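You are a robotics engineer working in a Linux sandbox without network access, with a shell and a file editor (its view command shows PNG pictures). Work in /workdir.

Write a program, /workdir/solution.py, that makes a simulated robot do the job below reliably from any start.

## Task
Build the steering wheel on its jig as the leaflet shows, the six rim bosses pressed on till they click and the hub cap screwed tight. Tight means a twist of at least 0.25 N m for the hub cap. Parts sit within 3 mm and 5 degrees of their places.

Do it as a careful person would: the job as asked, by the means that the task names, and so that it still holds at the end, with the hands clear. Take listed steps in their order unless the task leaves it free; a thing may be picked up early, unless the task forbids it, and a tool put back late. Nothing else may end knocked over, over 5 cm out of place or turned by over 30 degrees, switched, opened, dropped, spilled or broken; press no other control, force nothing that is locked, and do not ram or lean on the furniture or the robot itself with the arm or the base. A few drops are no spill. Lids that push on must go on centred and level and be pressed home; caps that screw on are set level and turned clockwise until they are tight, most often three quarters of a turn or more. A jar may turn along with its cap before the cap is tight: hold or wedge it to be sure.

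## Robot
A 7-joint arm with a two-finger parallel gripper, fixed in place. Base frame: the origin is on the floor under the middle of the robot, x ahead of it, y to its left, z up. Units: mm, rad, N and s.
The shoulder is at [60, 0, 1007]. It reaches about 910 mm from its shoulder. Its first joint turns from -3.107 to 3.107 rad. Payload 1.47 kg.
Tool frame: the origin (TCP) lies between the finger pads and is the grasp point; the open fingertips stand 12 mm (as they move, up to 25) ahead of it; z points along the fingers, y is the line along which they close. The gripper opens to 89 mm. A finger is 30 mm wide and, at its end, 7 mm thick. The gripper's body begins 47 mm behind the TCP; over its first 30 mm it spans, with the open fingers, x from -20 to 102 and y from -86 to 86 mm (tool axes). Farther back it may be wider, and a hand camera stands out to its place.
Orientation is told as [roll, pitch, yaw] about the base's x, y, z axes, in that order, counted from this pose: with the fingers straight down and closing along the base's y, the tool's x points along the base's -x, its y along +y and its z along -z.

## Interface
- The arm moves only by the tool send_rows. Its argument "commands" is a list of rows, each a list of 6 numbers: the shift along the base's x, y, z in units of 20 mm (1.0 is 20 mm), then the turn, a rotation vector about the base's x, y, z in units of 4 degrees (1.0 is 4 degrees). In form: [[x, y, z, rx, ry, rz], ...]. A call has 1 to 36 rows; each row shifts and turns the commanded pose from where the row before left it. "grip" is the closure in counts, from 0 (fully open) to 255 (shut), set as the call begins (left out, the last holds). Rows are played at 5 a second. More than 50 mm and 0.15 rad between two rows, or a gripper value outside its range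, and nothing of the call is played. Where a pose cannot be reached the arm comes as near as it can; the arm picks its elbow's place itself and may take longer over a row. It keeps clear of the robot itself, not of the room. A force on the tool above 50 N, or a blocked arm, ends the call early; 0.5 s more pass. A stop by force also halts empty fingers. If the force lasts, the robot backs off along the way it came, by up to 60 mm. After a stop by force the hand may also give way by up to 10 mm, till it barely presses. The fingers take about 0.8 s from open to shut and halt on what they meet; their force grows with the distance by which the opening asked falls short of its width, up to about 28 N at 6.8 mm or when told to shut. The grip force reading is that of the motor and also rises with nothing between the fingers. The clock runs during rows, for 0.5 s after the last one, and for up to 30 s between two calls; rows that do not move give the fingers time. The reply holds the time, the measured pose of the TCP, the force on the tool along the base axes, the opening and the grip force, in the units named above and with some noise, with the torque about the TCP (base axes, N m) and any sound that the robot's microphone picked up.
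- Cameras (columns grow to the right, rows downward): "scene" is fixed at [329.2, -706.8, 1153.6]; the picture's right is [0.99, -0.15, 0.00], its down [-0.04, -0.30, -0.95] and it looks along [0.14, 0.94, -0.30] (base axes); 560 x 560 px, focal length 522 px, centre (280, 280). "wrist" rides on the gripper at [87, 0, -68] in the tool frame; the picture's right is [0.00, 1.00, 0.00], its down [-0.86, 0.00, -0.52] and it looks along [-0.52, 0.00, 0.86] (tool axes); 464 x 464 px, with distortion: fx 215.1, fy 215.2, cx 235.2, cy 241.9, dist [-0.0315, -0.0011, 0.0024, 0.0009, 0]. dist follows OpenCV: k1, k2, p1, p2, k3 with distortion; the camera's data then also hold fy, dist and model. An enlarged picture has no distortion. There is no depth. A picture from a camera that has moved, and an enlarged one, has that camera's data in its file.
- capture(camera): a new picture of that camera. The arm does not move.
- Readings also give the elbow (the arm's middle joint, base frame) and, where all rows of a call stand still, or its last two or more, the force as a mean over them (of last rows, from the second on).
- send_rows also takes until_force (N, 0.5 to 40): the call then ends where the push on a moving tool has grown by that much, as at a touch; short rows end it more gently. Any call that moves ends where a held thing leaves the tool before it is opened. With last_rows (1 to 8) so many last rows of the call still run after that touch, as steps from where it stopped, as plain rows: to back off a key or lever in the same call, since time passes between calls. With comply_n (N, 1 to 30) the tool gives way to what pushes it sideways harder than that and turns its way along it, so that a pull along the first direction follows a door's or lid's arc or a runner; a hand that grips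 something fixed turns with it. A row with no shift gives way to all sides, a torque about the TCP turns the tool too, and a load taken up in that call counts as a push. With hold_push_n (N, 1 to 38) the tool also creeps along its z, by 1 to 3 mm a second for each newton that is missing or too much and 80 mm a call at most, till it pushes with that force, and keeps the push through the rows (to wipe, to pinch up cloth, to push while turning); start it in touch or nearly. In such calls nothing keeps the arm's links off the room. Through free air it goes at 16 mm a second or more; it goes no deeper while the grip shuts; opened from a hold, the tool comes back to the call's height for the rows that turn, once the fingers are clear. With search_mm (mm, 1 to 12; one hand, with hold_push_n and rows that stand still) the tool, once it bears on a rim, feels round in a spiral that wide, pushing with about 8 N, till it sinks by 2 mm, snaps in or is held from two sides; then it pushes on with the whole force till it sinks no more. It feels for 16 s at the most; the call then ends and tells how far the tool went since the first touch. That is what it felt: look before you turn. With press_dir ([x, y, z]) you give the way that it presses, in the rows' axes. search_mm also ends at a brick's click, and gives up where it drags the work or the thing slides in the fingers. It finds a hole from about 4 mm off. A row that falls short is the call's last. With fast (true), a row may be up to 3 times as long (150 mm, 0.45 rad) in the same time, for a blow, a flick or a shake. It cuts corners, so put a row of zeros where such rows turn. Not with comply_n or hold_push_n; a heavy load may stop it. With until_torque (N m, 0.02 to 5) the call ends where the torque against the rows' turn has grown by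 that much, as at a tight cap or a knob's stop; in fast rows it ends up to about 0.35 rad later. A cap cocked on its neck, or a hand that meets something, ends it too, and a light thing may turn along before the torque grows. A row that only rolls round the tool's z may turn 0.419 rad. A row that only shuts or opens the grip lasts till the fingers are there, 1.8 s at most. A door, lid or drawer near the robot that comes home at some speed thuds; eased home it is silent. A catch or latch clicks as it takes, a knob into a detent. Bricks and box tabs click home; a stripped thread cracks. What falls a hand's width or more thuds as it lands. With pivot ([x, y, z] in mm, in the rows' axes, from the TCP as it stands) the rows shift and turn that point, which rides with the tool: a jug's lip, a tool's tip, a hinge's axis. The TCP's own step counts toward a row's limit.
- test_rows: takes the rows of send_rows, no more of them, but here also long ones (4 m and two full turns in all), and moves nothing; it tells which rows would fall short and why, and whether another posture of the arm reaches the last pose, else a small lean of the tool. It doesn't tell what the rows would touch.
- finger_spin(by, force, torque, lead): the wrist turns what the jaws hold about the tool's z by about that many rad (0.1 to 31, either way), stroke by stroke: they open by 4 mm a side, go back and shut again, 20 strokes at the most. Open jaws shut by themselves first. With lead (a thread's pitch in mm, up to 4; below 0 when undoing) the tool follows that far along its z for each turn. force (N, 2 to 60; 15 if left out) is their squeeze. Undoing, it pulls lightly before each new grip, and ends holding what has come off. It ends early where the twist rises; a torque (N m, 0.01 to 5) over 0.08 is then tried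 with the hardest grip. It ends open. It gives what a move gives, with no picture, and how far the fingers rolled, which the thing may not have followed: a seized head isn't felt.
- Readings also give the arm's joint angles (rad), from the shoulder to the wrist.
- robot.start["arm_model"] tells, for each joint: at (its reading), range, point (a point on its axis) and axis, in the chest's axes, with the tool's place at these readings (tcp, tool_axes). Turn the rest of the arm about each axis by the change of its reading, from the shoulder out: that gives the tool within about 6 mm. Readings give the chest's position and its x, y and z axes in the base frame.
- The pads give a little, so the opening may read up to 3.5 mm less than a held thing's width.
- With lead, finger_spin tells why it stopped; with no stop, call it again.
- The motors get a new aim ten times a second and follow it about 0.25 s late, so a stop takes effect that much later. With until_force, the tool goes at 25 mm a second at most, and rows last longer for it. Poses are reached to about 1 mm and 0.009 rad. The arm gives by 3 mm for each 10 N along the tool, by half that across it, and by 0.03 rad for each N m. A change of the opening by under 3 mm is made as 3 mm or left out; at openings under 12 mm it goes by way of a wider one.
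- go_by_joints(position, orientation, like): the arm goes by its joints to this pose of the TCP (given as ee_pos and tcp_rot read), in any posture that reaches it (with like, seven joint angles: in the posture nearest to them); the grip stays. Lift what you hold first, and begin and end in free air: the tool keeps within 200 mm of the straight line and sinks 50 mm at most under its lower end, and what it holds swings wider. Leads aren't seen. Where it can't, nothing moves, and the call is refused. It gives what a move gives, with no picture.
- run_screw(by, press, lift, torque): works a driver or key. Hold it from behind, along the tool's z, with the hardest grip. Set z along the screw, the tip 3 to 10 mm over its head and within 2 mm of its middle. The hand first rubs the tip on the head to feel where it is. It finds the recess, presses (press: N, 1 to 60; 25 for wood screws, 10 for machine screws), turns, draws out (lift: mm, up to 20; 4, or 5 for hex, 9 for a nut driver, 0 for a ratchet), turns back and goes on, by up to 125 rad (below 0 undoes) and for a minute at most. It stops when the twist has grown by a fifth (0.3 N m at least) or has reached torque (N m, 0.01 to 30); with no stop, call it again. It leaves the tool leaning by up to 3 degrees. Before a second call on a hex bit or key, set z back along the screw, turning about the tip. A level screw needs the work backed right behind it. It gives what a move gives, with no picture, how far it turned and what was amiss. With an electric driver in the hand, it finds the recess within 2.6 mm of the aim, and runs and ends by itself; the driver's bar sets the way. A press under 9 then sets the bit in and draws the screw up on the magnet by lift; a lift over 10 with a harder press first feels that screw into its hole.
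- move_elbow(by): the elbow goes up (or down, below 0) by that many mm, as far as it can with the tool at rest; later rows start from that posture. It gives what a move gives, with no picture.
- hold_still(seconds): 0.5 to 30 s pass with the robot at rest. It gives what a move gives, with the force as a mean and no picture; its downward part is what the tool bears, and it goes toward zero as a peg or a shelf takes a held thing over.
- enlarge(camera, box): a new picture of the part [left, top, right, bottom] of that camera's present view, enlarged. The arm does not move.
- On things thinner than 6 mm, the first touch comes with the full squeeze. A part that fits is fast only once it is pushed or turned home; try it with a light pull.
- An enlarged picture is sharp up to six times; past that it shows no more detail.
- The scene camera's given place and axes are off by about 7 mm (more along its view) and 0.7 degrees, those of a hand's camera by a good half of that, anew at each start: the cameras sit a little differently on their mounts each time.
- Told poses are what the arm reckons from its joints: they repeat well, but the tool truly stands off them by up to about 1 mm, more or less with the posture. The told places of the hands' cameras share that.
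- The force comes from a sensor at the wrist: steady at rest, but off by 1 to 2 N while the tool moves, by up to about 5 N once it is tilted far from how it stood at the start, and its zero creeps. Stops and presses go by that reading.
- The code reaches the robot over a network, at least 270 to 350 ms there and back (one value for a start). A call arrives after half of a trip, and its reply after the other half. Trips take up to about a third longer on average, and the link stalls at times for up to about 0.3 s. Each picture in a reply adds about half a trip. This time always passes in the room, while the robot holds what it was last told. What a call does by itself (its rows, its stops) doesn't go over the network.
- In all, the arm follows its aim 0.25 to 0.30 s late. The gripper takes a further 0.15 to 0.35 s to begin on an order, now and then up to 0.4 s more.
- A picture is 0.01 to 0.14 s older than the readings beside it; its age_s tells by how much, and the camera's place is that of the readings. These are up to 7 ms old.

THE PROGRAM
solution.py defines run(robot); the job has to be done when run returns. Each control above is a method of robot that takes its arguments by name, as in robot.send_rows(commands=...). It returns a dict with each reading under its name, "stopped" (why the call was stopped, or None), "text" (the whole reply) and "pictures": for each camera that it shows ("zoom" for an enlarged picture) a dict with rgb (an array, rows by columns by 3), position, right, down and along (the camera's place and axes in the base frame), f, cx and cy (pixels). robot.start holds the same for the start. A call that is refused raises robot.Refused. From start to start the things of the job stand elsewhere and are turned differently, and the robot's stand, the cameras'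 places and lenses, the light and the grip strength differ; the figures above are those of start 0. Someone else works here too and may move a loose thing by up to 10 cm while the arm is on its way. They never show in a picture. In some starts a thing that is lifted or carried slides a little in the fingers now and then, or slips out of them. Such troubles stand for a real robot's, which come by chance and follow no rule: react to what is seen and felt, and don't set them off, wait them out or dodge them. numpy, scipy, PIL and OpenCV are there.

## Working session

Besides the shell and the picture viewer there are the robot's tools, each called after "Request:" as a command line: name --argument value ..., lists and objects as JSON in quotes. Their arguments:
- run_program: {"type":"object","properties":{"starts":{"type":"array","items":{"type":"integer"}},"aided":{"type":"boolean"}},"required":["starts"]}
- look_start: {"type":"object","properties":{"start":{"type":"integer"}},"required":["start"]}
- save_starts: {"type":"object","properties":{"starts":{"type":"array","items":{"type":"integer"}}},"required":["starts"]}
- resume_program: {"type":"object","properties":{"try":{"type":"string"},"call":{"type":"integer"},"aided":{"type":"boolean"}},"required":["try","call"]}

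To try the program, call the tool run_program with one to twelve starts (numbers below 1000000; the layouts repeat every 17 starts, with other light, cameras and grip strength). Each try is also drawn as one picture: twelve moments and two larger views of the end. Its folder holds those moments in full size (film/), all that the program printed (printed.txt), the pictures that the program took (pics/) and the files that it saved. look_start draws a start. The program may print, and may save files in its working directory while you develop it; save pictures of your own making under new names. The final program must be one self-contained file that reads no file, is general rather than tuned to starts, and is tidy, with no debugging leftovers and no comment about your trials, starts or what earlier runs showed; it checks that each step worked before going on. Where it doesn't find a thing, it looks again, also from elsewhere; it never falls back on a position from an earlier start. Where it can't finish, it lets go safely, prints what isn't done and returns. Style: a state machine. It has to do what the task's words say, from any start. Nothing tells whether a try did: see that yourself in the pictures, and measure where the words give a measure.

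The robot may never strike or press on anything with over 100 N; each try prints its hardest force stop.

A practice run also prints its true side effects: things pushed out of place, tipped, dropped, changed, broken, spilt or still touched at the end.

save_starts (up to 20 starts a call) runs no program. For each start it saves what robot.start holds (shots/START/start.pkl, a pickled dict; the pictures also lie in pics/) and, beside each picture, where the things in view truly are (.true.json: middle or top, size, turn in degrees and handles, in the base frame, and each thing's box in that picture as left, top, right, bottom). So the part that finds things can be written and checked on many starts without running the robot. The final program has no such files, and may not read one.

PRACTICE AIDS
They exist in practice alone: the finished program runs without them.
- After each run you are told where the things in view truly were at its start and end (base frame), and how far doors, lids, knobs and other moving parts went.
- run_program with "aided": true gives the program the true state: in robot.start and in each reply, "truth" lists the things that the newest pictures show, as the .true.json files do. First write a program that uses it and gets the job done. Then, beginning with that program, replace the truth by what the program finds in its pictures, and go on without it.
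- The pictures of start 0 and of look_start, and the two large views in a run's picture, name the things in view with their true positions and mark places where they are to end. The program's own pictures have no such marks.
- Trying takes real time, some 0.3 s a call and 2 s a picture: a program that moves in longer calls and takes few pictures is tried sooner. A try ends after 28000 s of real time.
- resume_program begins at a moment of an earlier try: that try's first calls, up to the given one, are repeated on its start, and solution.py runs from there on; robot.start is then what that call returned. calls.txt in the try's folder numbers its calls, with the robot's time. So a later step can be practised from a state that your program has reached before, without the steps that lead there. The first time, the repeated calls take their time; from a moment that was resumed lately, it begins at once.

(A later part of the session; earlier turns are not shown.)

```bash
cd /workdir; ls; ls dev; wc -l dev/p*.py; tail -n 150 runs/025_start5/log.txt | cut -c1-220
```

```text
bak1
bak2
bak3
dev
pics
runs
shots
solution.py
start0
build.sh
cal0.py
ck.py
data.py
devfit.py
dry.py
ed.py
f1.py
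f2.py
f3.py
f4.py
lib0.py
mont.py
o2.py
o3.py
o4.py
ortho.py
p0_head.py
p1_shape.py
p2_models.py
p3_view.py
p4_kinds.py
p5_arm.py
p6_plan.py
p7_machine.py
p9_debug.py
resume.sh
shapes_dev.py
x_drop.py
x_few.py
   92 dev/p0_head.py
  145 dev/p1_shape.py
  159 dev/p2_models.py
  237 dev/p3_view.py
  148 dev/p4_kinds.py
  156 dev/p5_arm.py
  344 dev/p6_plan.py
  520 dev/p7_machine.py
  188 dev/p9_debug.py
 1989 total
   fit333 boss sup 0.29 n111 try0/3 d[-0.32  1.39  1.12] r[1.18 1.67 1.99] at[374.21  70.1  761.09] h-79 up-0.711
   fit334 boss sup 0.46 n102 try1/4 d[ 1.68 -2.08 -5.86] r[-16.87   4.21   4.2 ] at[379.6   67.02 755.11] h4 up-0.878
   fit335 boss sup 0.46 n102 try1/4 d[ 1.68 -2.1  -6.04] r[ -7.3  -20.52  -9.43] at[379.77  67.1  754.97] h82 up-0.883
   fit336 boss sup 0.45 n102 try2/4 d[ 1.69 -2.17 -6.2 ] r[ 20.7  -34.07 -18.04] at[379.81  67.08 754.83] h174 up-0.887
   fit337 boss sup 0.31 n127 try2/3 d[-0.89  1.06 -2.84] r[ -1.94 -13.21  11.33] at[377.72  76.54 757.5 ] h-77 up-0.772
   fit338 boss sup 0.32 n103 try1/3 d[-0.94  1.71 -2.06] r[13.32 -0.61 -0.01] at[376.29  72.23 759.49] h-0 up-0.973
SEEK  boss 0.90 up 0.0 z 13 rjig 239
== seek real 1134 
== survey real 1134 
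== choose real 1134 
== look real 1134 rim boss at [377.57  71.78 752.62] r326 fetch True lean 16 twist 1.80 open 42 site [-0.    1.25 -0.89]
   #653 t1070 send_ 5 {'grip': 1} p[369.5  89.9 842.6] F[-0.5  0.4  0.5] Mz0.0 op88.8 q[-0.2 -0.4  0.7  2.8 -0.1  0.7 -1.5] az0.5 
   fit339 boss sup 0.95 n140 try0/1 d[-0.01  0.13  0.  ] r[-0.   -0.    1.94] at[380.36  66.6  752.57] h28 up0.009
== grip real 1141 
   #655 t1073 send_ 3 {'grip': 135} p[373.6  80.1 803.5] F[-0.7  0.3  0.4] Mz0.01 op41.9 q[-0.4 -0.2  0.8  2.8 -0.3  0.5 -1.4] az0.5 
   fit340 boss sup 0.96 n144 try0/1 d[-0.08  0.02  0.  ] r[-0.   -0.   -0.07] at[380.28  66.62 752.57] h28 up0.009
   #657 t1076 send_ 8 {'until_force': 6} p[378.1  71.6 775.1] F[-0.4  0.1  0.6] Mz0.02 op41.9 q[-0.5 -0.1  0.8  2.8 -0.6  0.4 -1.2] az0.4 
   #658 t1078 send_ 1 {'grip': 254} p[377.7  71.5 775.1] F[-0.4  0.3  1. ] Mz0.01 op26.9 q[-0.5 -0.1  0.8  2.8 -0.6  0.4 -1.2] az0.4 
   #659 t1079 send_ 4 {} p[377.6  71.  807.3] F[-0.4  0.3 -0.1] Mz0.0 op26.9 q[-0.4 -0.2  0.7  2.8 -0.3  0.5 -1.5] az0.4 
== carry real 1149 
   fit341 boss sup 0.99 n108 try0/1 d[ 0.32  0.27 -0.58] r[-0.07 -0.93  0.28] at[379.6   66.41 785.21] h28 up-0.008
== park real 1150 
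   #661 t1083 send_ 12 {} p[392.4  54.  798.2] F[-0.1 -0.5 -0.2] Mz-0.04 op26.9 q[-0.3  0.4  0.1  2.2  0.6  1.3 -2.8] az-0.3 
   fit342 boss sup 0.98 n108 try0/1 d[ 0.17 -0.11  0.16] r[ 0.14 -0.11  0.05] at[382.6   71.75 786.86] h28 up0.950
   #663 t1084 send_ 1 {'until_force': 8} p[391.8  54.3 794.8] F[-0.2 -0.7 -0.3] Mz-0.07 op26.9 q[-0.3  0.4  0.1  2.2  0.6  1.3 -2.8] az-0.3 
   #664 t1089 send_ 19 {'until_force': 6} p[392.2  54.1 766.4] F[-0.7 -0.9  2.3] Mz-0.07 op26.9 q[-0.3  0.5  0.1  2.2  0.7  1.3 -2.8] az-0.3 
   gap -2.9
   #665 t1091 send_ 1 {'grip': 138} p[392.2  54.  766.4] F[-0.3 -0.5  0.5] Mz-0.07 op41.3 q[-0.3  0.5  0.1  2.2  0.7  1.3 -2.8] az-0.3 
   #666 t1092 send_ 3 {} p[418.9   2.3 805.2] F[ 0.  -0.5  0.3] Mz-0.05 op41.3 q[-0.4  0.5  0.   2.1  0.6  1.4 -2.8] az-0.4 
   #667 t1094 send_ 1 {'grip': 1} p[418.8   2.1 805.2] F[-0.3 -0.7  0.2] Mz-0.08 op88.3 q[-0.4  0.5  0.   2.1  0.6  1.4 -2.8] az-0.4 
== survey real 1167 
   #668 t1099 send_ 17 {'grip': 1} p[398.2  75.7 968.4] F[-1.  -0.2  0.3] Mz0.0 op88.3 q[-0.3 -0.7  0.5  2.7  0.4  0.9 -0.3] az0.2 
   fit343 boss sup 0.96 n137 try0/1 d[-0.18  1.37  0.  ] r[ 0. -0. -0.] at[383.55  64.99 739.97] h-0 up1.000
== survey real 1172 
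== choose real 1172 
== look real 1172 rim boss at [383.55  64.99 745.97] r330 fetch False lean 0 twist 0.06 open 42 site [-0.   0.   1.5]
   #671 t1101 send_ 5 {'grip': 1} p[383.   65.6 836.2] F[0.  0.2 0.1] Mz-0.01 op88.3 q[-0.4 -0.3  0.6  2.7  0.3  0.7 -0.3] az0.2 
   fit344 boss sup 0.99 n145 try0/1 d[ 0.05 -0.88  0.  ] r[ 0.    0.   -0.01] at[383.61  64.12 739.97] h-0 up1.000
== grip real 1174 
   #673 t1104 send_ 3 {'grip': 135} p[383.8  64.6 796.1] F[0.1 0.2 0.4] Mz0.0 op41.6 q[-0.4 -0.1  0.7  2.7  0.2  0.5 -0.2] az0.2 
   fit345 boss sup 0.99 n145 try0/1 d[-0.01  0.07  0.  ] r[ 0.    0.   -0.01] at[383.6   64.19 739.97] h-0 up1.000
   #675 t1107 send_ 8 {'until_force': 6} p[383.7  64.2 766.2] F[0.2 0.2 0.1] Mz-0.01 op41.6 q[-0.5 -0.   0.7  2.8 -0.   0.4 -0.1] az0.2 
   #676 t1108 send_ 1 {'grip': 254} p[383.8  64.3 766.4] F[0.  0.2 0.2] Mz0.0 op26.9 q[-0.5 -0.   0.7  2.8 -0.   0.4 -0.1] az0.2 
   #677 t1110 send_ 4 {} p[384.3  64.4 798.4] F[-0.1  0.1 -0.4] Mz-0.01 op26.9 q[-0.4 -0.2  0.7  2.7  0.2  0.5 -0.2] az0.2 
== carry real 1181 
   fit346 boss sup 0.99 n104 try0/1 d[ 0.42  0.25 -0.46] r[-0.14  0.09 -0.  ] at[384.76  63.77 772.54] h-0 up1.000
   #679 t1113 send_ 6 {} p[351.3 206.9 826.1] F[ 0.   0.3 -0.3] Mz-0.01 op26.9 q[-0.2 -0.2  0.9  2.6  0.2  0.6 -0.1] az0.6 
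== insert real 1185 seat 1 twist -0.10
   fit347 boss sup 1.00 n104 try0/1 d[-0.21  0.12  0.16] r[0.07 0.07 0.  ] at[351.8  206.06 799.95] h14 up1.000
   fit348 wheel sup 0.84 n533 d[ 1.44 -0.44 -0.  ] r[-0.   -0.   -0.13] at[383.41 310.24 739.97] h-166 up1.000
   #681 t1114 send_ 3 {'until_force': 8} p[353.5 206.7 814.2] F[ 0.   0.3 -0.3] Mz-0.01 op26.9 q[-0.3 -0.1  0.9  2.6  0.2  0.6 -0. ] az0.6 
   fit349 boss sup 1.00 n104 try0/1 d[ 0.04  0.   -0.16] r[-0.1   0.07 -0.  ] at[353.73 206.21 788.36] h14 up1.000
   fit350 wheel sup 0.84 n375 d[ 1.   -0.36 -0.  ] r[-0.   -0.   -0.12] at[382.95 310.33 739.97] h-166 up1.000
   #683 t1116 send_ 1 {'until_force': 8} p[353.6 206.6 814.4] F[ 0.   0.2 -0.3] Mz-0.01 op26.9 q[-0.3 -0.1  0.9  2.6  0.2  0.6 -0. ] az0.6 
   #684 t1119 send_ 8 {'until_force': 10} p[354.3 206.6 805.7] F[-0.5  0.   1.3] Mz-0.01 op26.9 q[-0.3 -0.1  0.9  2.6  0.1  0.6  0. ] az0.6 stopped in row 8: TOUCH
   gap -0.0
   #685 t1120 send_ 1 {'grip': 138} p[353.5 206.4 805.8] F[0.  0.2 0.3] Mz-0.01 op40.8 q[-0.3 -0.1  0.9  2.6  0.1  0.6  0. ] az0.6 
   #686 t1122 send_ 3 {} p[352.8 206.3 875.9] F[-0.1  0.7 -0.2] Mz-0.02 op40.8 q[-0.2 -0.3  0.8  2.6  0.3  0.8 -0.2] az0.6 
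== check real 1204 
   #687 t1124 send_ 1 {'grip': 1} p[353.1 206.5 876. ] F[-0.2  0.3  0.1] Mz-0.02 op88.3 q[-0.2 -0.3  0.8  2.6  0.3  0.8 -0.2] az0.6 
   fit351 wheel sup 0.81 n428 d[ 1.38 -0.5  -0.  ] r[ 0.   -0.    0.09] at[382.94 310.29 739.97] h-166 up1.000
   fit352 boss sup 0.99 n145 try0/1 d[ 0.24 -0.47 -0.  ] r[ 0.   -0.    0.01] at[353.98 205.84 779.97] h14 up1.000
== press real 1206 
   #689 t1127 send_ 3 {'grip': 254} p[352.5 207.1 843.8] F[0.2 0.  0.1] Mz-0.01 op0.0 q[-0.2 -0.2  0.8  2.6  0.3  0.7 -0.1] az0.6 
   #690 t1128 send_ 2 {} p[352.8 206.3 823.6] F[-0.1  0.   0.2] Mz0.0 op0.0 q[-0.2 -0.2  0.9  2.6  0.2  0.6 -0.1] az0.6 
   #691 t1130 send_ 7 {'until_force': 4} p[353.2 206.3 815.8] F[0.1 0.3 1. ] Mz0.0 op0.0 q[-0.3 -0.1  0.9  2.6  0.2  0.6 -0. ] az0.6 stopped in row 6: TOUCH
   #692 t1131 send_ 3 {} p[353.8 206.7 815.7] F[-2.1 -1.6 10.7] Mz0.0 op0.0 q[-0.3 -0.1  0.9  2.6  0.2  0.6 -0. ] az0.6 
   #693 t1133 send_ 3 {} p[353.9 206.9 815.5] F[-3.6 -3.  18.3] Mz-0.01 op0.0 q[-0.3 -0.1  0.9  2.6  0.2  0.6 -0. ] az0.6 
   #694 t1134 send_ 3 {} p[353.7 206.9 814.5] F[-6.  -3.2 24.2] Mz0.0 op0.0 q[-0.3 -0.1  0.9  2.6  0.2  0.6 -0. ] az0.6 heard: snap
   #695 t1136 send_ 4 {} p[352.  205.5 834.9] F[-0.1  0.3  0.2] Mz-0.01 op0.0 q[-0.2 -0.2  0.9  2.6  0.3  0.7 -0.1] az0.6 
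== choose real 1238 
== look real 1238 rim boss at [822.02 141.95 745.97] r775 fetch True lean 24 twist 2.74 open 43 site [8.32 0.38 1.58]
   #696 t1142 send_ 21 {'grip': 1} p[791.6 132.3 836.7] F[-1.4 -0.3  0.4] Mz0.0 op88.8 q[-0.4  1.   0.8  1.3 -1.   0.7 -2.2] az0.2 
   fit353 boss sup 0.78 n134 try1/3 d[ 4.22  2.09 -0.  ] r[-0. -0.  0.] at[826.24 144.03 751.97] h-11 up-1.000
== grip real 1243 
   #698 t1145 send_ 4 {'grip': 132} p[811.  137.8 800.3] F[-1.3 -0.3  0.4] Mz0.0 op43.2 q[-0.3  1.1  0.8  1.2 -1.   0.7 -2.3] az0.2 
   fit354 boss sup 0.70 n137 try0/3 d[-0.79  0.44 -0.  ] r[-0. -0.  0.] at[825.45 144.48 751.97] h-11 up-1.000
   #700 t1148 send_ 8 {'until_force': 6} p[824.8 140.2 773.2] F[-1.4 -0.3  0.4] Mz-0.02 op43.2 q[-0.2  1.2  0.8  1.1 -1.   0.7 -2.3] az0.2 
   #701 t1150 send_ 1 {'grip': 254} p[826.  139.3 777.9] F[-0.9 -1.   5.6] Mz-0.01 op0.0 q[-0.2  1.2  0.8  1.1 -1.   0.7 -2.3] az0.2 
GRIP: the fingers closed to 0 mm, which is not on the rim boss
== recover real 1250 
   #702 t1152 send_ 1 {'grip': 132} p[825.8 139.3 777.8] F[-1.3 -0.2  0.6] Mz-0.02 op42.9 q[-0.2  1.2  0.8  1.1 -1.   0.7 -2.3] az0.2 
   #703 t1154 send_ 5 {} p[807.8 136.9 809.2] F[-1.4 -0.2  0.3] Mz-0.02 op42.9 q[-0.3  1.1  0.8  1.2 -1.   0.7 -2.3] az0.2 
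== survey real 1254 
   #704 t1161 send_ 31 {'grip': 1} p[798.9 138.1 967.7] F[-1.5 -0.5  0.3] Mz0.02 op88.3 q[-0.1  0.7  0.5  1.3 -0.4  0.7  0.2] az0.2 
   fit355 boss sup 0.98 n154 try0/1 d[0.73 0.92 0.  ] r[-0.   -0.   -0.01] at[834.2  147.51 739.97] h-0 up1.000
== survey real 1260 
== choose real 1260 
== look real 1260 rim boss at [834.2  147.51 745.97] r788 fetch True lean 21 twist -0.19 open 43 site [11.47 -0.    6.68]
   #707 t1164 send_ 5 {'grip': 1} p[812.3 147.7 835.3] F[-1.3 -0.1  0.7] Mz-0.01 op88.3 q[ 0.   1.   0.3  1.1 -0.5  0.8  0.5] az0.2 
   fit356 boss sup 0.97 n134 try0/1 d[-0.21 -0.2   0.  ] r[ 0.   -0.   -0.01] at[834.   147.31 739.97] h-0 up1.000
== grip real 1262 
   #709 t1166 send_ 3 {'grip': 132} p[826.1 147.6 797.7] F[-1.2 -0.2  0.4] Mz0.01 op42.9 q[ 0.   1.1  0.3  1.  -0.5  0.8  0.4] az0.2 
   fit357 boss sup 0.99 n134 try0/1 d[-0.04 -0.05  0.  ] r[ 0.    0.   -0.01] at[833.95 147.26 739.97] h-0 up1.000
   #711 t1169 send_ 8 {'until_force': 6} p[836.6 147.4 770. ] F[-1.3 -0.2  0.3] Mz0.0 op42.9 q[ 0.1  1.2  0.3  0.8 -0.5  0.8  0.4] az0.2 
   #712 t1172 send_ 1 {'grip': 254} p[836.8 147.6 769.2] F[-1.3 -0.1  0.5] Mz-0.01 op26.9 q[ 0.1  1.2  0.3  0.8 -0.5  0.8  0.4] az0.2 
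   #713 t1173 send_ 4 {} p[836.7 147.3 801.6] F[-1.3 -0.2  0.2] Mz0.0 op26.9 q[ 0.1  1.2  0.3  0.8 -0.5  0.8  0.4] az0.2 
== carry real 1271 
   fit358 boss sup 0.92 n109 try0/1 d[ 0.33  0.35 -1.43] r[ 0.11  0.33 -0.19] at[834.11 146.15 772.95] h0 up1.000
== park real 1272 
   #715 t1176 send_ 6 {} p[680.2 123.  800.1] F[-1.2 -0.1 -0.1] Mz0.0 op26.9 q[-0.1  0.6  0.3  1.9 -0.6  0.4  0.6] az0.2 
   fit359 boss sup 0.94 n108 try0/1 d[ 0.15 -0.08 -0.13] r[0.05 0.11 0.06] at[677.81 122.66 771.63] h0 up1.000
   #717 t1177 send_ 1 {'until_force': 8} p[680.8 122.9 796.2] F[-1.1 -0.2 -0.1] Mz0.01 op26.9 q[-0.1  0.6  0.3  1.9 -0.6  0.4  0.6] az0.2 
   #718 t1182 send_ 19 {'until_force': 6} p[681.  123.6 769.2] F[-1.5 -0.3  1.9] Mz0.0 op26.9 q[-0.   0.7  0.2  1.9 -0.6  0.3  0.7] az0.2 
   gap -2.3
   #719 t1183 send_ 1 {'grip': 138} p[680.9 123.7 767.9] F[-0.8 -0.2  0.5] Mz0.0 op41.3 q[-0.   0.7  0.2  1.9 -0.6  0.3  0.7] az0.2 
   #720 t1185 send_ 3 {} p[655.8 123.8 833.1] F[-1.1 -0.1  0.4] Mz-0.01 op40.8 q[-0.1  0.5  0.3  2.  -0.5  0.4  0.6] az0.2 
   #721 t1186 send_ 1 {'grip': 1} p[656.  123.9 832.9] F[-1.3 -0.2  0.2] Mz0.0 op88.3 q[-0.1  0.5  0.3  2.  -0.5  0.4  0.6] az0.2 
   fit360 boss sup 0.98 n134 try0/1 d[0.52 0.02 0.  ] r[ 0. -0. -0.] at[678.38 123.09 739.97] h0 up1.000
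== choose real 1287 
== look real 1287 rim boss at [678.38 123.09 745.97] r631 fetch False lean 0 twist 0.07 open 42 site [-0.   0.   1.5]
   #723 t1189 send_ 6 {'grip': 1} p[678.7 123.3 835.7] F[0.  0.2 0.1] Mz-0.01 op88.3 q[-0.2  0.7  0.5  1.4 -0.4  1.   0.1] az0.2 
   fit361 boss sup 0.99 n145 try0/1 d[ 0.14 -0.07  0.  ] r[ 0. -0. -0.] at[678.53 123.02 739.97] h0 up1.000
== grip real 1289 
   #725 t1192 send_ 3 {'grip': 135} p[678.6 122.6 795.8] F[0.2 0.2 0.2] Mz-0.01 op41.9 q[-0.2  0.8  0.5  1.5 -0.4  1.   0.2] az0.2 
   fit362 boss sup 1.00 n145 try0/1 d[-0.33 -0.01  0.  ] r[ 0.    0.   -0.01] at[678.19 123.01 739.97] h0 up1.000
   #727 t1194 send_ 8 {'until_force': 6} p[678.8 122.4 766.5] F[0.1 0.3 0.4] Mz-0.01 op41.9 q[-0.1  0.8  0.5  1.5 -0.4  0.9  0.2] az0.2 
   #728 t1196 send_ 1 {'grip': 254} p[678.8 122.7 766.9] F[0.  0.5 0.1] Mz-0.01 op25.6 q[-0.1  0.8  0.5  1.5 -0.4  0.9  0.2] az0.2 
   #729 t1198 send_ 4 {} p[678.7 122.7 799. ] F[-0.2  0.3 -0.3] Mz0.0 op25.6 q[-0.2  0.8  0.5  1.5 -0.4  1.   0.2] az0.2 
== carry real 1297 
   fit363 boss sup 0.99 n95 try0/1 d[ 0.41  1.08 -0.58] r[-0.06  0.32 -0.  ] at[679.51 122.21 772.65] h0 up1.000
   #731 t1202 send_ 14 {} p[276.6 284.2 825.9] F[ 0.1  0.2 -0.2] Mz0.0 op25.6 q[-0.  -0.2  1.   2.6  0.3  0.7 -0.3] az0.9 
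== insert real 1303 seat 0 twist 0.12
   fit364 boss sup 1.00 n95 try0/1 d[ 0.03 -0.03  0.01] r[ 0.16  0.09 -0.  ] at[276.97 284.32 799.85] h44 up1.000
   fit365 wheel sup 0.90 n540 d[ 0.63 -1.13  0.  ] r[-0.   -0.   -0.02] at[382.37 309.59 739.97] h-166 up1.000
   #733 t1204 send_ 3 {'until_force': 8} p[277.1 283.2 814.5] F[ 0.3  0.3 -0.2] Mz0.0 op25.6 q[-0.1 -0.1  1.   2.6  0.2  0.6 -0.3] az0.9 
   fit366 boss sup 1.00 n95 try0/1 d[-0.09 -0.02  0.13] r[-0.05 -0.08 -0.  ] at[277.18 282.82 788.07] h44 up1.000
   fit367 wheel sup 0.93 n407 d[ 0.57 -1.18  0.  ] r[-0. -0. -0.] at[382.3  309.56 739.97] h-166 up1.000
   #735 t1205 send_ 1 {'until_force': 8} p[277.1 283.1 814.4] F[ 0.1  0.3 -0.2] Mz-0.01 op25.6 q[-0.1 -0.1  1.   2.6  0.2  0.6 -0.3] az0.9 
   #736 t1208 send_ 8 {'until_force': 10} p[277.7 283.8 806.3] F[0.2 0.2 0.4] Mz-0.01 op25.6 q[-0.1 -0.1  1.   2.6  0.2  0.6 -0.2] az0.9 stopped in row 8: TOUCH
   gap 0.2
   #737 t1210 send_ 1 {'grip': 138} p[276.9 283.4 806.2] F[0.2 0.2 0.3] Mz-0.01 op41.3 q[-0.1 -0.1  1.   2.6  0.2  0.6 -0.2] az0.9 
   #738 t1211 send_ 3 {} p[278.  283.4 876.4] F[0.  0.3 0.2] Mz-0.01 op41.3 q[ 0.  -0.4  0.9  2.6  0.4  0.9 -0.4] az0.9 
== check real 1326 
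   #739 t1213 send_ 1 {'grip': 1} p[277.9 283.5 876.2] F[-0.1  0.3  0.2] Mz-0.01 op88.0 q[ 0.  -0.4  0.9  2.6  0.4  0.9 -0.4] az0.9 
   fit368 wheel sup 0.88 n426 d[ 0.16 -1.11  0.  ] r[-0.   -0.   -0.04] at[381.91 309.56 739.97] h-166 up1.000
   fit369 boss sup 0.98 n145 try0/1 d[-0.43 -0.16 -0.  ] r[ 0. -0.  0.] at[276.76 282.95 779.97] h44 up1.000
== press real 1328 
   #741 t1216 send_ 3 {'grip': 254} p[277.  284.1 843.6] F[0.  0.2 0.2] Mz0.0 op0.0 q[ 0.  -0.3  0.9  2.6  0.3  0.7 -0.4] az0.9 
   #742 t1217 send_ 2 {} p[276.7 284.4 823.9] F[0.  0.2 0.2] Mz0.0 op0.0 q[-0.  -0.2  1.   2.6  0.3  0.7 -0.3] az0.9 
   #743 t1219 send_ 7 {'until_force': 4} p[277.5 284.3 815.8] F[-0.1  0.2  1.4] Mz-0.01 op0.0 q[-0.  -0.1  1.   2.6  0.2  0.6 -0.3] az0.9 stopped in row 6: TOUCH
   #744 t1221 send_ 3 {} p[277.4 284.6 815.7] F[-0.5 -1.3  7.8] Mz-0.01 op0.0 q[-0.  -0.1  1.   2.6  0.2  0.6 -0.3] az0.9 
   #745 t1222 send_ 3 {} p[277.7 285.  815.7] F[-3.5 -6.2 20.1] Mz-0.01 op0.0 q[-0.  -0.1  1.   2.6  0.2  0.6 -0.3] az0.9 
   #746 t1224 send_ 3 {} p[278.1 285.2 815.5] F[-4.7 -7.3 28.1] Mz-0.01 op0.0 q[-0.  -0.1  1.   2.6  0.2  0.6 -0.3] az0.9 
   #747 t1225 send_ 3 {} p[277.9 284.6 814.5] F[-6.1 -9.3 36.6] Mz-0.03 op0.0 q[-0.  -0.1  1.   2.6  0.2  0.6 -0.3] az0.9 heard: snap
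   #748 t1227 send_ 4 {} p[275.5 281.7 831.4] F[0.3 0.3 0.1] Mz-0.02 op0.0 q[ 0.  -0.2  0.9  2.6  0.3  0.7 -0.3] az0.9 
spoke: done
rim segment: done
rim boss: done
hub cap: NOT DONE, 1 of 1 not fitted
```

```bash
cd /workdir/dev; cat p0_head.py p1_shape.py p2_models.py
```

```text
"""Builds the ship's steering wheel on its jig: spokes, rim segments, rim bosses, hub cap.

Every thing is described by a small 3D model whose edges are fitted to the hand camera's pictures.
A state machine takes one part at a time from the bench to its seat and checks each step.
Units are mm, rad, N and s; poses are 4 x 4 matrices in the base frame.
"""
from dataclasses import dataclass, field
from enum import Enum, auto
from functools import cached_property, lru_cache
from itertools import islice, product

import cv2
import numpy as np
from scipy.spatial import ConvexHull
from scipy.spatial.transform import Rotation

PI = np.pi
SIXTH = PI / 3
X, Y, Z = np.eye(3)

BENCH_GUESS = 740.0     # a workbench's height, for the first look only; it is then felt
PLATE_TOP = 12.0        # the jig's plate over the bench
SHOULDER = np.array([60.0, 0.0, 1007.0])


# ---------------------------------------------------------------- poses

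def pose(place=(0, 0, 0), turn=(0, 0, 0)):
    """The pose with this place and this rotation vector."""
    result = np.eye(4)
    result[:3, :3] = Rotation.from_rotvec(np.array(turn, float)).as_matrix()
    result[:3, 3] = place
    return result


def yawed(angle):
    return pose(turn=Z * angle)


def shifted(frame, shift):
    """The frame moved along the base's axes."""
    return pose(shift) @ frame


def turned_about(point, turn):
    return pose(point, turn) @ pose(-point)


def inverse(frame):
    result = np.eye(4)
    result[:3, :3] = frame[:3, :3].T
    result[:3, 3] = -frame[:3, :3].T @ frame[:3, 3]
    return result


def apply(frame, points):
    return np.asarray(points, float) @ frame[:3, :3].T + frame[:3, 3]


def turn_between(start, end):
    """The rotation vector, in base axes, that turns one frame into the other."""
    return Rotation.from_matrix(end[:3, :3] @ start[:3, :3].T).as_rotvec()


def heading(frame, axis=0):
    return np.arctan2(frame[1, axis], frame[0, axis])


def lean(frame):
    """The angle between the frame's z and the vertical line."""
    return np.arccos(min(1.0, abs(frame[2, 2])))


def off_upright(frame):
    return np.arccos(np.clip(frame[2, 2], -1, 1))


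def wrap(angle, period=2 * PI):
    return (angle + period / 2) % period - period / 2


def unit(vectors):
    return vectors / np.maximum(np.linalg.norm(vectors, axis=-1, keepdims=True), 1e-9)


def length(vector):
    return float(np.linalg.norm(vector))


def padded(points, margin):
    """The points, each also moved by the margin to four sides."""
    return np.vstack([points + margin * way for way in (X, -X, Y, -Y)])
# ---------------------------------------------------------------- models

class Shape:
    """A rigid thing: points along its edges, its turned surfaces, and convex solids that fill it."""

    PLANES = 16

    def __init__(self, step=2.0):
        self.step = step
        self.edges = np.zeros((0, 6))
        self.turned = np.zeros((0, 8))
        self.planes = np.zeros((0, self.PLANES, 4))
        self.spheres = np.zeros((0, 4))
        self.corners = []

    def count(self, distance):
        return max(1, int(round(distance / self.step)))

    def line(self, *points):
        for start, end in zip(np.array(points[:-1], float), np.array(points[1:], float)):
            n = self.count(length(end - start))
            along = start + np.outer((np.arange(n) + 0.5) / n, end - start)
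            self.edges = np.vstack([self.edges, np.c_[along, np.tile(unit(end - start), (n, 1))]])

    def arc(self, centre, radius, start=0.0, end=2 * PI):
        n = max(self.count(radius * (end - start)), int(2.5 * (end - start)))
        angle = start + (np.arange(n) + 0.5) / n * (end - start)
        outward = np.c_[np.cos(angle), np.sin(angle), np.zeros(n)]
        self.edges = np.vstack([self.edges, np.c_[centre + radius * outward, np.cross(Z, outward)]])

    def solid(self, corners):
        corners = np.array(corners, float)
        planes = ConvexHull(corners).equations
        planes = planes[np.unique(np.round(planes, 3) + 0.0, axis=0, return_index=True)[1]]
        middle = corners.mean(0)
        self.planes = np.vstack([self.planes, np.resize(planes, (1, self.PLANES, 4))])
        self.spheres = np.vstack([self.spheres, [*middle, np.linalg.norm(corners - middle, axis=1).max()]])
        self.corners.append(corners)

    def prism(self, outline, bottom, top, edges=True):
        self.solid([(x, y, z) for x, y in outline for z in (bottom, top)])
        if edges:
            for z in (bottom, top):
                self.line(*[(x, y, z) for x, y in [*outline, outline[0]]])
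            for x, y in outline:
                self.line((x, y, bottom), (x, y, top))

    def box(self, xs, ys, zs, edges=True):
        self.prism([(xs[0], ys[0]), (xs[1], ys[0]), (xs[1], ys[1]), (xs[0], ys[1])], *zs, edges)

    def lathe(self, origin, axis, profile, edges=True):
        """A turned body; the profile lists (distance along the axis, radius)."""
        angle = np.arange(14) * 2 * PI / 14
        circle = np.outer(np.cos(angle), Y) + np.outer(np.sin(angle), np.cross(axis, Y))
        for (t0, r0), (t1, r1) in zip(profile[:-1], profile[1:]):
            self.solid(np.vstack([origin + axis * t0 + circle * r0, origin + axis * t1 + circle * r1]))
            if edges:
                n = self.count(t1 - t0)
                part = (np.arange(n) + 0.5) / n
                rows = np.c_[origin + np.outer(t0 + part * (t1 - t0), axis), np.tile(axis, (n, 1)),
                             r0 + part * (r1 - r0), np.full(n, (r1 - r0) / (t1 - t0))]
                self.turned = np.vstack([self.turned, rows])

    def peg(self, place, radius, bottom, top):
        """An upright pin with a tapered tip."""
        origin = np.array([*place, 0.0])
        self.lathe(origin, Z, [(bottom, radius), (top - 1.8, radius), (top, 1.8)])
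        self.arc(origin + Z * bottom, radius)
        self.arc(origin + Z * top, 1.8)

    def add(self, other, frame):
        """Takes over another shape, placed at this frame."""
        rotation = frame[:3, :3].T
        edges, turned = other.edges.copy(), other.turned.copy()
        planes, spheres = other.planes.copy(), other.spheres.copy()
        for rows in (edges, turned):
            rows[:, :3], rows[:, 3:6] = apply(frame, rows[:, :3]), rows[:, 3:6] @ rotation
        planes[..., :3] = planes[..., :3] @ rotation
        planes[..., 3] -= planes[..., :3] @ frame[:3, 3]
        spheres[:, :3] = apply(frame, spheres[:, :3])
        self.edges, self.turned = np.vstack([self.edges, edges]), np.vstack([self.turned, turned])
        self.planes, self.spheres = np.vstack([self.planes, planes]), np.vstack([self.spheres, spheres])
        self.corners += [apply(frame, corners) for corners in other.corners]

    def outline(self, eye):
        """Edge points and their directions as seen from the eye, and which of them exist from there."""
        centre, axis, radius, slope = self.turned[:, :3], self.turned[:, 3:6], self.turned[:, 6:7], self.turned[:, 7:]
        height = ((eye - centre) * axis).sum(1, keepdims=True)
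        across = eye - centre - height * axis
        cos = (radius + slope * height) / np.maximum(np.linalg.norm(across, axis=1, keepdims=True), 1e-6)
        sin = np.sqrt(np.clip(1 - cos ** 2, 0, 1))
        points, tangents = [self.edges[:, :3]], [self.edges[:, 3:]]
        for side in (1, -1):
            outward = cos * unit(across) + side * sin * np.cross(axis, unit(across))
            points.append(centre + radius * outward)
            tangents.append(unit(axis + slope * outward))
        exists = np.r_[np.ones(len(self.edges), bool), np.tile(abs(cos[:, 0]) < 0.95, 2)]
        return np.vstack(points), np.vstack(tangents), exists

    def hides(self, points, eye, grow):
        """Which points have this shape, grown by so many mm, between them and the eye."""
        rays = eye - points
        offset = self.spheres[None, :, :3] - points[:, None]
        along = np.maximum(np.einsum("nsk,nk->ns", offset, unit(rays)), 0)
        point, solid = np.nonzero((offset ** 2).sum(2) - along ** 2 < (self.spheres[:, 3] + 2 * max(grow, 0)) ** 2)
        planes = self.planes[solid]
        outside = np.einsum("mpk,mk->mp", planes[..., :3], points[point]) + planes[..., 3] - grow
        rate = np.einsum("mpk,mk->mp", planes[..., :3], rays[point])
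        cross = -outside / np.where(abs(rate) < 1e-9, 1e-9, rate)
        enter = np.where(rate <= -1e-9, cross, 0).max(1, initial=0)
        leave = np.where(rate > -1e-9, cross, 1).min(1, initial=1)
        hidden = np.zeros(len(points), bool)
        hidden[point[enter < leave]] = True
        return hidden

    def clearances(self, points, enough=30.0):
        """How far, at least, each of the points lies outside the shape."""
        apart = np.linalg.norm(points[:, None] - self.spheres[:, :3], axis=2) - self.spheres[:, 3]
        point, solid = np.nonzero(apart < enough)
        planes = self.planes[solid]
        outside = np.einsum("mpk,mk->mp", planes[..., :3], points[point]) + planes[..., 3]
        apart[point, solid] = np.maximum(outside.max(1), apart[point, solid])
        return apart.min(1, initial=enough)

    @cached_property
    def skin(self):
        """Points all over the finished shape."""
        centre, axis, radius = self.turned[:, :3], self.turned[:, 3:6], self.turned[:, 6:7]
        rings = [centre + radius * (np.cos(a) * Y + np.sin(a) * np.cross(axis, Y)) for a in np.arange(12) * PI / 6]
        return np.vstack([self.edges[:, :3], *rings, *self.corners])

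    @cached_property
    def hull(self):
        corners = np.vstack(self.corners)
        return corners[ConvexHull(corners).vertices]


def polar(radius, angle):
    return radius * np.cos(angle), radius * np.sin(angle)


def ring(radius, height, count, start=0.0):
    return [(*polar(radius, start + 2 * PI * k / count), height) for k in range(count)]




def spoke_shape():
    """x runs from the wheel's centre along the spoke; z is 0 under it."""
    shape = Shape()
    shape.box((19.9, 47.4), (-9, 9), (0.3, 19.7))
    shape.arc((33, 0, 20), 4.1)
    shape.arc((33, 0, 0), 4.1)
    shape.box((94, 121.7), (-7, 7), (7.8, 19.5))
    for side in (1, -1):
        ends = []
        for radius in (94.2, 121.9):
            angles = sorted(side * np.arcsin(y / radius) for y in (7, 24.9))
            shape.arc(Z * 0.3, radius, *angles)
            shape.arc(Z * 7.8, radius, *angles)
            ends.append((np.sqrt(radius ** 2 - 24.9 ** 2), side * 24.9))
        shape.line((*ends[0], 0.3), (*ends[1], 0.3), (*ends[1], 7.8), (*ends[0], 7.8), (*ends[0], 0.3))
        shape.prism([(94.2, 0), (121.9, 0), ends[1], ends[0]], 0, 7.8, edges=False)
        shape.peg((106.9, side * 16.45), 2.95, 7.8, 18.1)
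    shape.peg((108, 0), 3, 20, 26)
    axis = Z * 10.1
    shape.lathe(axis, X, [(48, 7), (51, 8), (54, 5.9)], edges=False)
    shape.lathe(axis, X, [(54, 5.9), (58, 7.4), (62, 8), (66, 8.2), (72, 7.85), (78, 7), (85, 5.6)])
    shape.lathe(axis, X, [(85, 5.6), (88, 7), (94, 6)], edges=False)
    shape.lathe(axis, X, [(122, 5.8), (136, 5.7), (143, 7.4), (150, 8.7), (158, 9.1), (164, 8.3), (169, 5.8), (172, 2.5)])
    return shape


def segment_shape():
    """The origin is the wheel's centre, and x runs through the segment's middle."""
    shape = Shape()

    def half_angles(gap, inset=0):
        return {radius: SIXTH / 2 - np.arcsin((gap + inset) / radius) for radius in (94 + inset, 122 - inset)}

    upper, lower = half_angles(7.6), half_angles(25.9)
    for halves, z in ((half_angles(7.6, 1), 20), (upper, 19), (upper, 9), (lower, 1.2)):
        for radius, half in halves.items():
            shape.arc(Z * z, radius, -half, half)
        for side in (1, -1):
            shape.line(*[(*polar(radius, side * half), z) for radius, half in halves.items()])
    cuts = np.linspace(-1, 1, 7)
    for halves, bottom, top in ((upper, 8.5, 19.5), (lower, 0.5, 8.5)):
        for pair in zip(cuts[:-1], cuts[1:]):
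            corners = [polar(radius, cut * half) for radius, half in halves.items() for cut in pair]
            shape.prism(corners, bottom, top, edges=False)
        for corner in [polar(radius, side * half) for radius, half in halves.items() for side in (1, -1)]:
            shape.line((*corner, bottom + 0.5), (*corner, top - 0.5))
    for side in (1, -1):
        shape.arc((*polar(108, side * 0.3713), 20), 4.55)
        shape.arc((*polar(108, side * 0.3713), 19), 3.6)
    return shape


def boss_shape():
    shape = Shape(step=1.5)
    shape.lathe(Z * 0, Z, [(0, 13.5), (7.8, 13.5), (10.3, 11.5), (12, 4)])
    for z, radius in ((0, 4.0), (0, 13.5), (7.8, 13.5), (10.3, 11.5)):
        shape.arc(Z * z, radius)
    return shape


def cap_shape():
    shape = Shape()
    shape.lathe(Z * 0, Z, [(0, 46.3), (2.15, 46.3)], edges=False)
    shape.arc(Z * 0, 46.3)
    shape.arc(Z * 2.15, 45.8)
    shape.prism([polar(18, k * SIXTH) for k in range(6)], 3.7, 15.1)
    shape.line(*[(*polar(16.8, k * SIXTH), 16.15) for k in range(7)])
    shape.arc(Z * 16.15, 13.9)
    shape.lathe(Z * 0, Z, [(17, 13.9), (20, 12.6), (23, 9.5), (25.7, 4)])
    return shape


def hub_shape():
    """The hub as it sits on the jig, with its slots, its pegs and its thread."""
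    shape, sector = Shape(step=3.0), Shape(step=2.5)
    shape.lathe(Z * 0, Z, [(PLATE_TOP, 47.1), (17.6, 47.1)], edges=False)
    shape.arc(Z * PLATE_TOP, 47.1)
    shape.prism([polar(20.1, (k + 0.5) * SIXTH) for k in range(6)], 17.6, 30.9, edges=False)
    shape.lathe(Z * 0, Z, [(30.9, 15), (37.5, 15)])
    shape.arc(Z * 37.5, 15)
    shape.lathe(Z * 0, Z, [(37.5, 5.8), (49.9, 5.8), (50.9, 4.9)])
    shape.arc(Z * 50.9, 4.9)
    sector.line((43.55, -10.5, 30.9), (17.4, -10.5, 30.9), (17.4, 10.5, 30.9), (43.55, 10.5, 30.9))
    slot = np.arcsin(10.5 / 44.8)
    sector.arc(Z * 30.9, 44.8, slot, SIXTH - slot)
    wedge = [polar(21, SIXTH / 2)] + [polar(44.8, angle) for angle in (slot, SIXTH / 2, SIXTH - slot)]
    sector.prism(wedge, 17.6, 30.9, edges=False)
    sector.peg((33, 0), 2.9, 17.6, 28.9)
    for k in range(6):
        shape.add(sector, yawed(k * SIXTH))
    return shape


def jig_shape():
    """The plate with its pads, its posts and the hub; the origin is on the bench, and x runs along a spoke's seat."""
    shape, sector = Shape(step=3.0), Shape(step=2.5)
    shape.lathe(Z * 0, Z, [(0, 141), (PLATE_TOP, 141)], edges=False)
    shape.arc(Z * PLATE_TOP, 141)
    shape.add(HUB, np.eye(4))
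    sector.box((98, 118.1), (-18.1, 18.1), (PLATE_TOP, 17.6))
    for side in (1, -1):
        sector.box((126.7, 135.6), (side * 6.8, side * 15), (PLATE_TOP, 27.9))
        sector.box((127.7, 134.6), (side * 7.8, side * 14), (PLATE_TOP, 30.4), edges=False)
    sector.arc((*polar(72.05, SIXTH / 2), PLATE_TOP + 0.2), 3.7)
    for k in range(6):
        shape.add(sector, yawed(k * SIXTH))
    return shape


def on_leaflet(left, up):
    """A point of the leaflet's face; the origin is the middle of its foot, and x runs toward its back."""
    return up * np.sin(0.53), left, up * np.cos(0.53)


def leaflet_shape():
    """The leaning leaflet with the room behind it, where its stand is."""
    shape = Shape(step=8.0)
    face = [on_leaflet(left, up) for left, up in ((216, 0), (216, 305), (-216, 305), (-216, 0))]
    shape.line(*face, face[0])
    shape.solid(face + [(200, left, 0) for left in (216, -216)])
    return shape


def fingertip(opening):
    """How far the fingertips stand ahead of the TCP."""
    return np.sqrt(55 ** 2 - (opening / 2 - 8.93) ** 2) - 30.04


@lru_cache(maxsize=None)
def hand_shape(opening):
    """The gripper in the tool frame, for an opening in whole mm."""
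    shape, tip, half = Shape(step=6.0), fingertip(opening), opening / 2
    for side in (1, -1):
        shape.box((-15, 15), (side * half, side * (half + 6.5)), (tip - 38, tip))
        shape.box((-9.5, 9.5), (side * (half + 6.5), side * (half + 13)), (tip - 38, tip - 7))
    shape.step = 25.0
    for side in (1, -1):
        knuckle = [(x, side * y) for x, y in ((-15, half), (15, half), (19, half + 34), (-19, half + 34))]
        shape.prism(knuckle, tip - 56, tip - 38)
        shape.box((-20, 20), (side * half, side * (half + 42)), (-77, tip - 56))
    shape.box((-38, 38), (-62, 62), (-190, -62))
    return shape


@lru_cache(maxsize=None)
def hand_points(opening):
    """Points on the gripper, its camera, the box on its back and the wrist."""
    fittings = Shape(step=20.0)
    fittings.box((55, 104), (-30, 30), (-105, -47))
    fittings.box((-80, -38), (-30, 30), (-175, -115))
    fittings.step = 60.0
    fittings.box((-50, 50), (-50, 50), (-310, -190))
    return np.vstack([hand_shape(opening).skin, fittings.skin])


HUB = hub_shape()
JIG, LEAFLET = jig_shape(), leaflet_shape()
```

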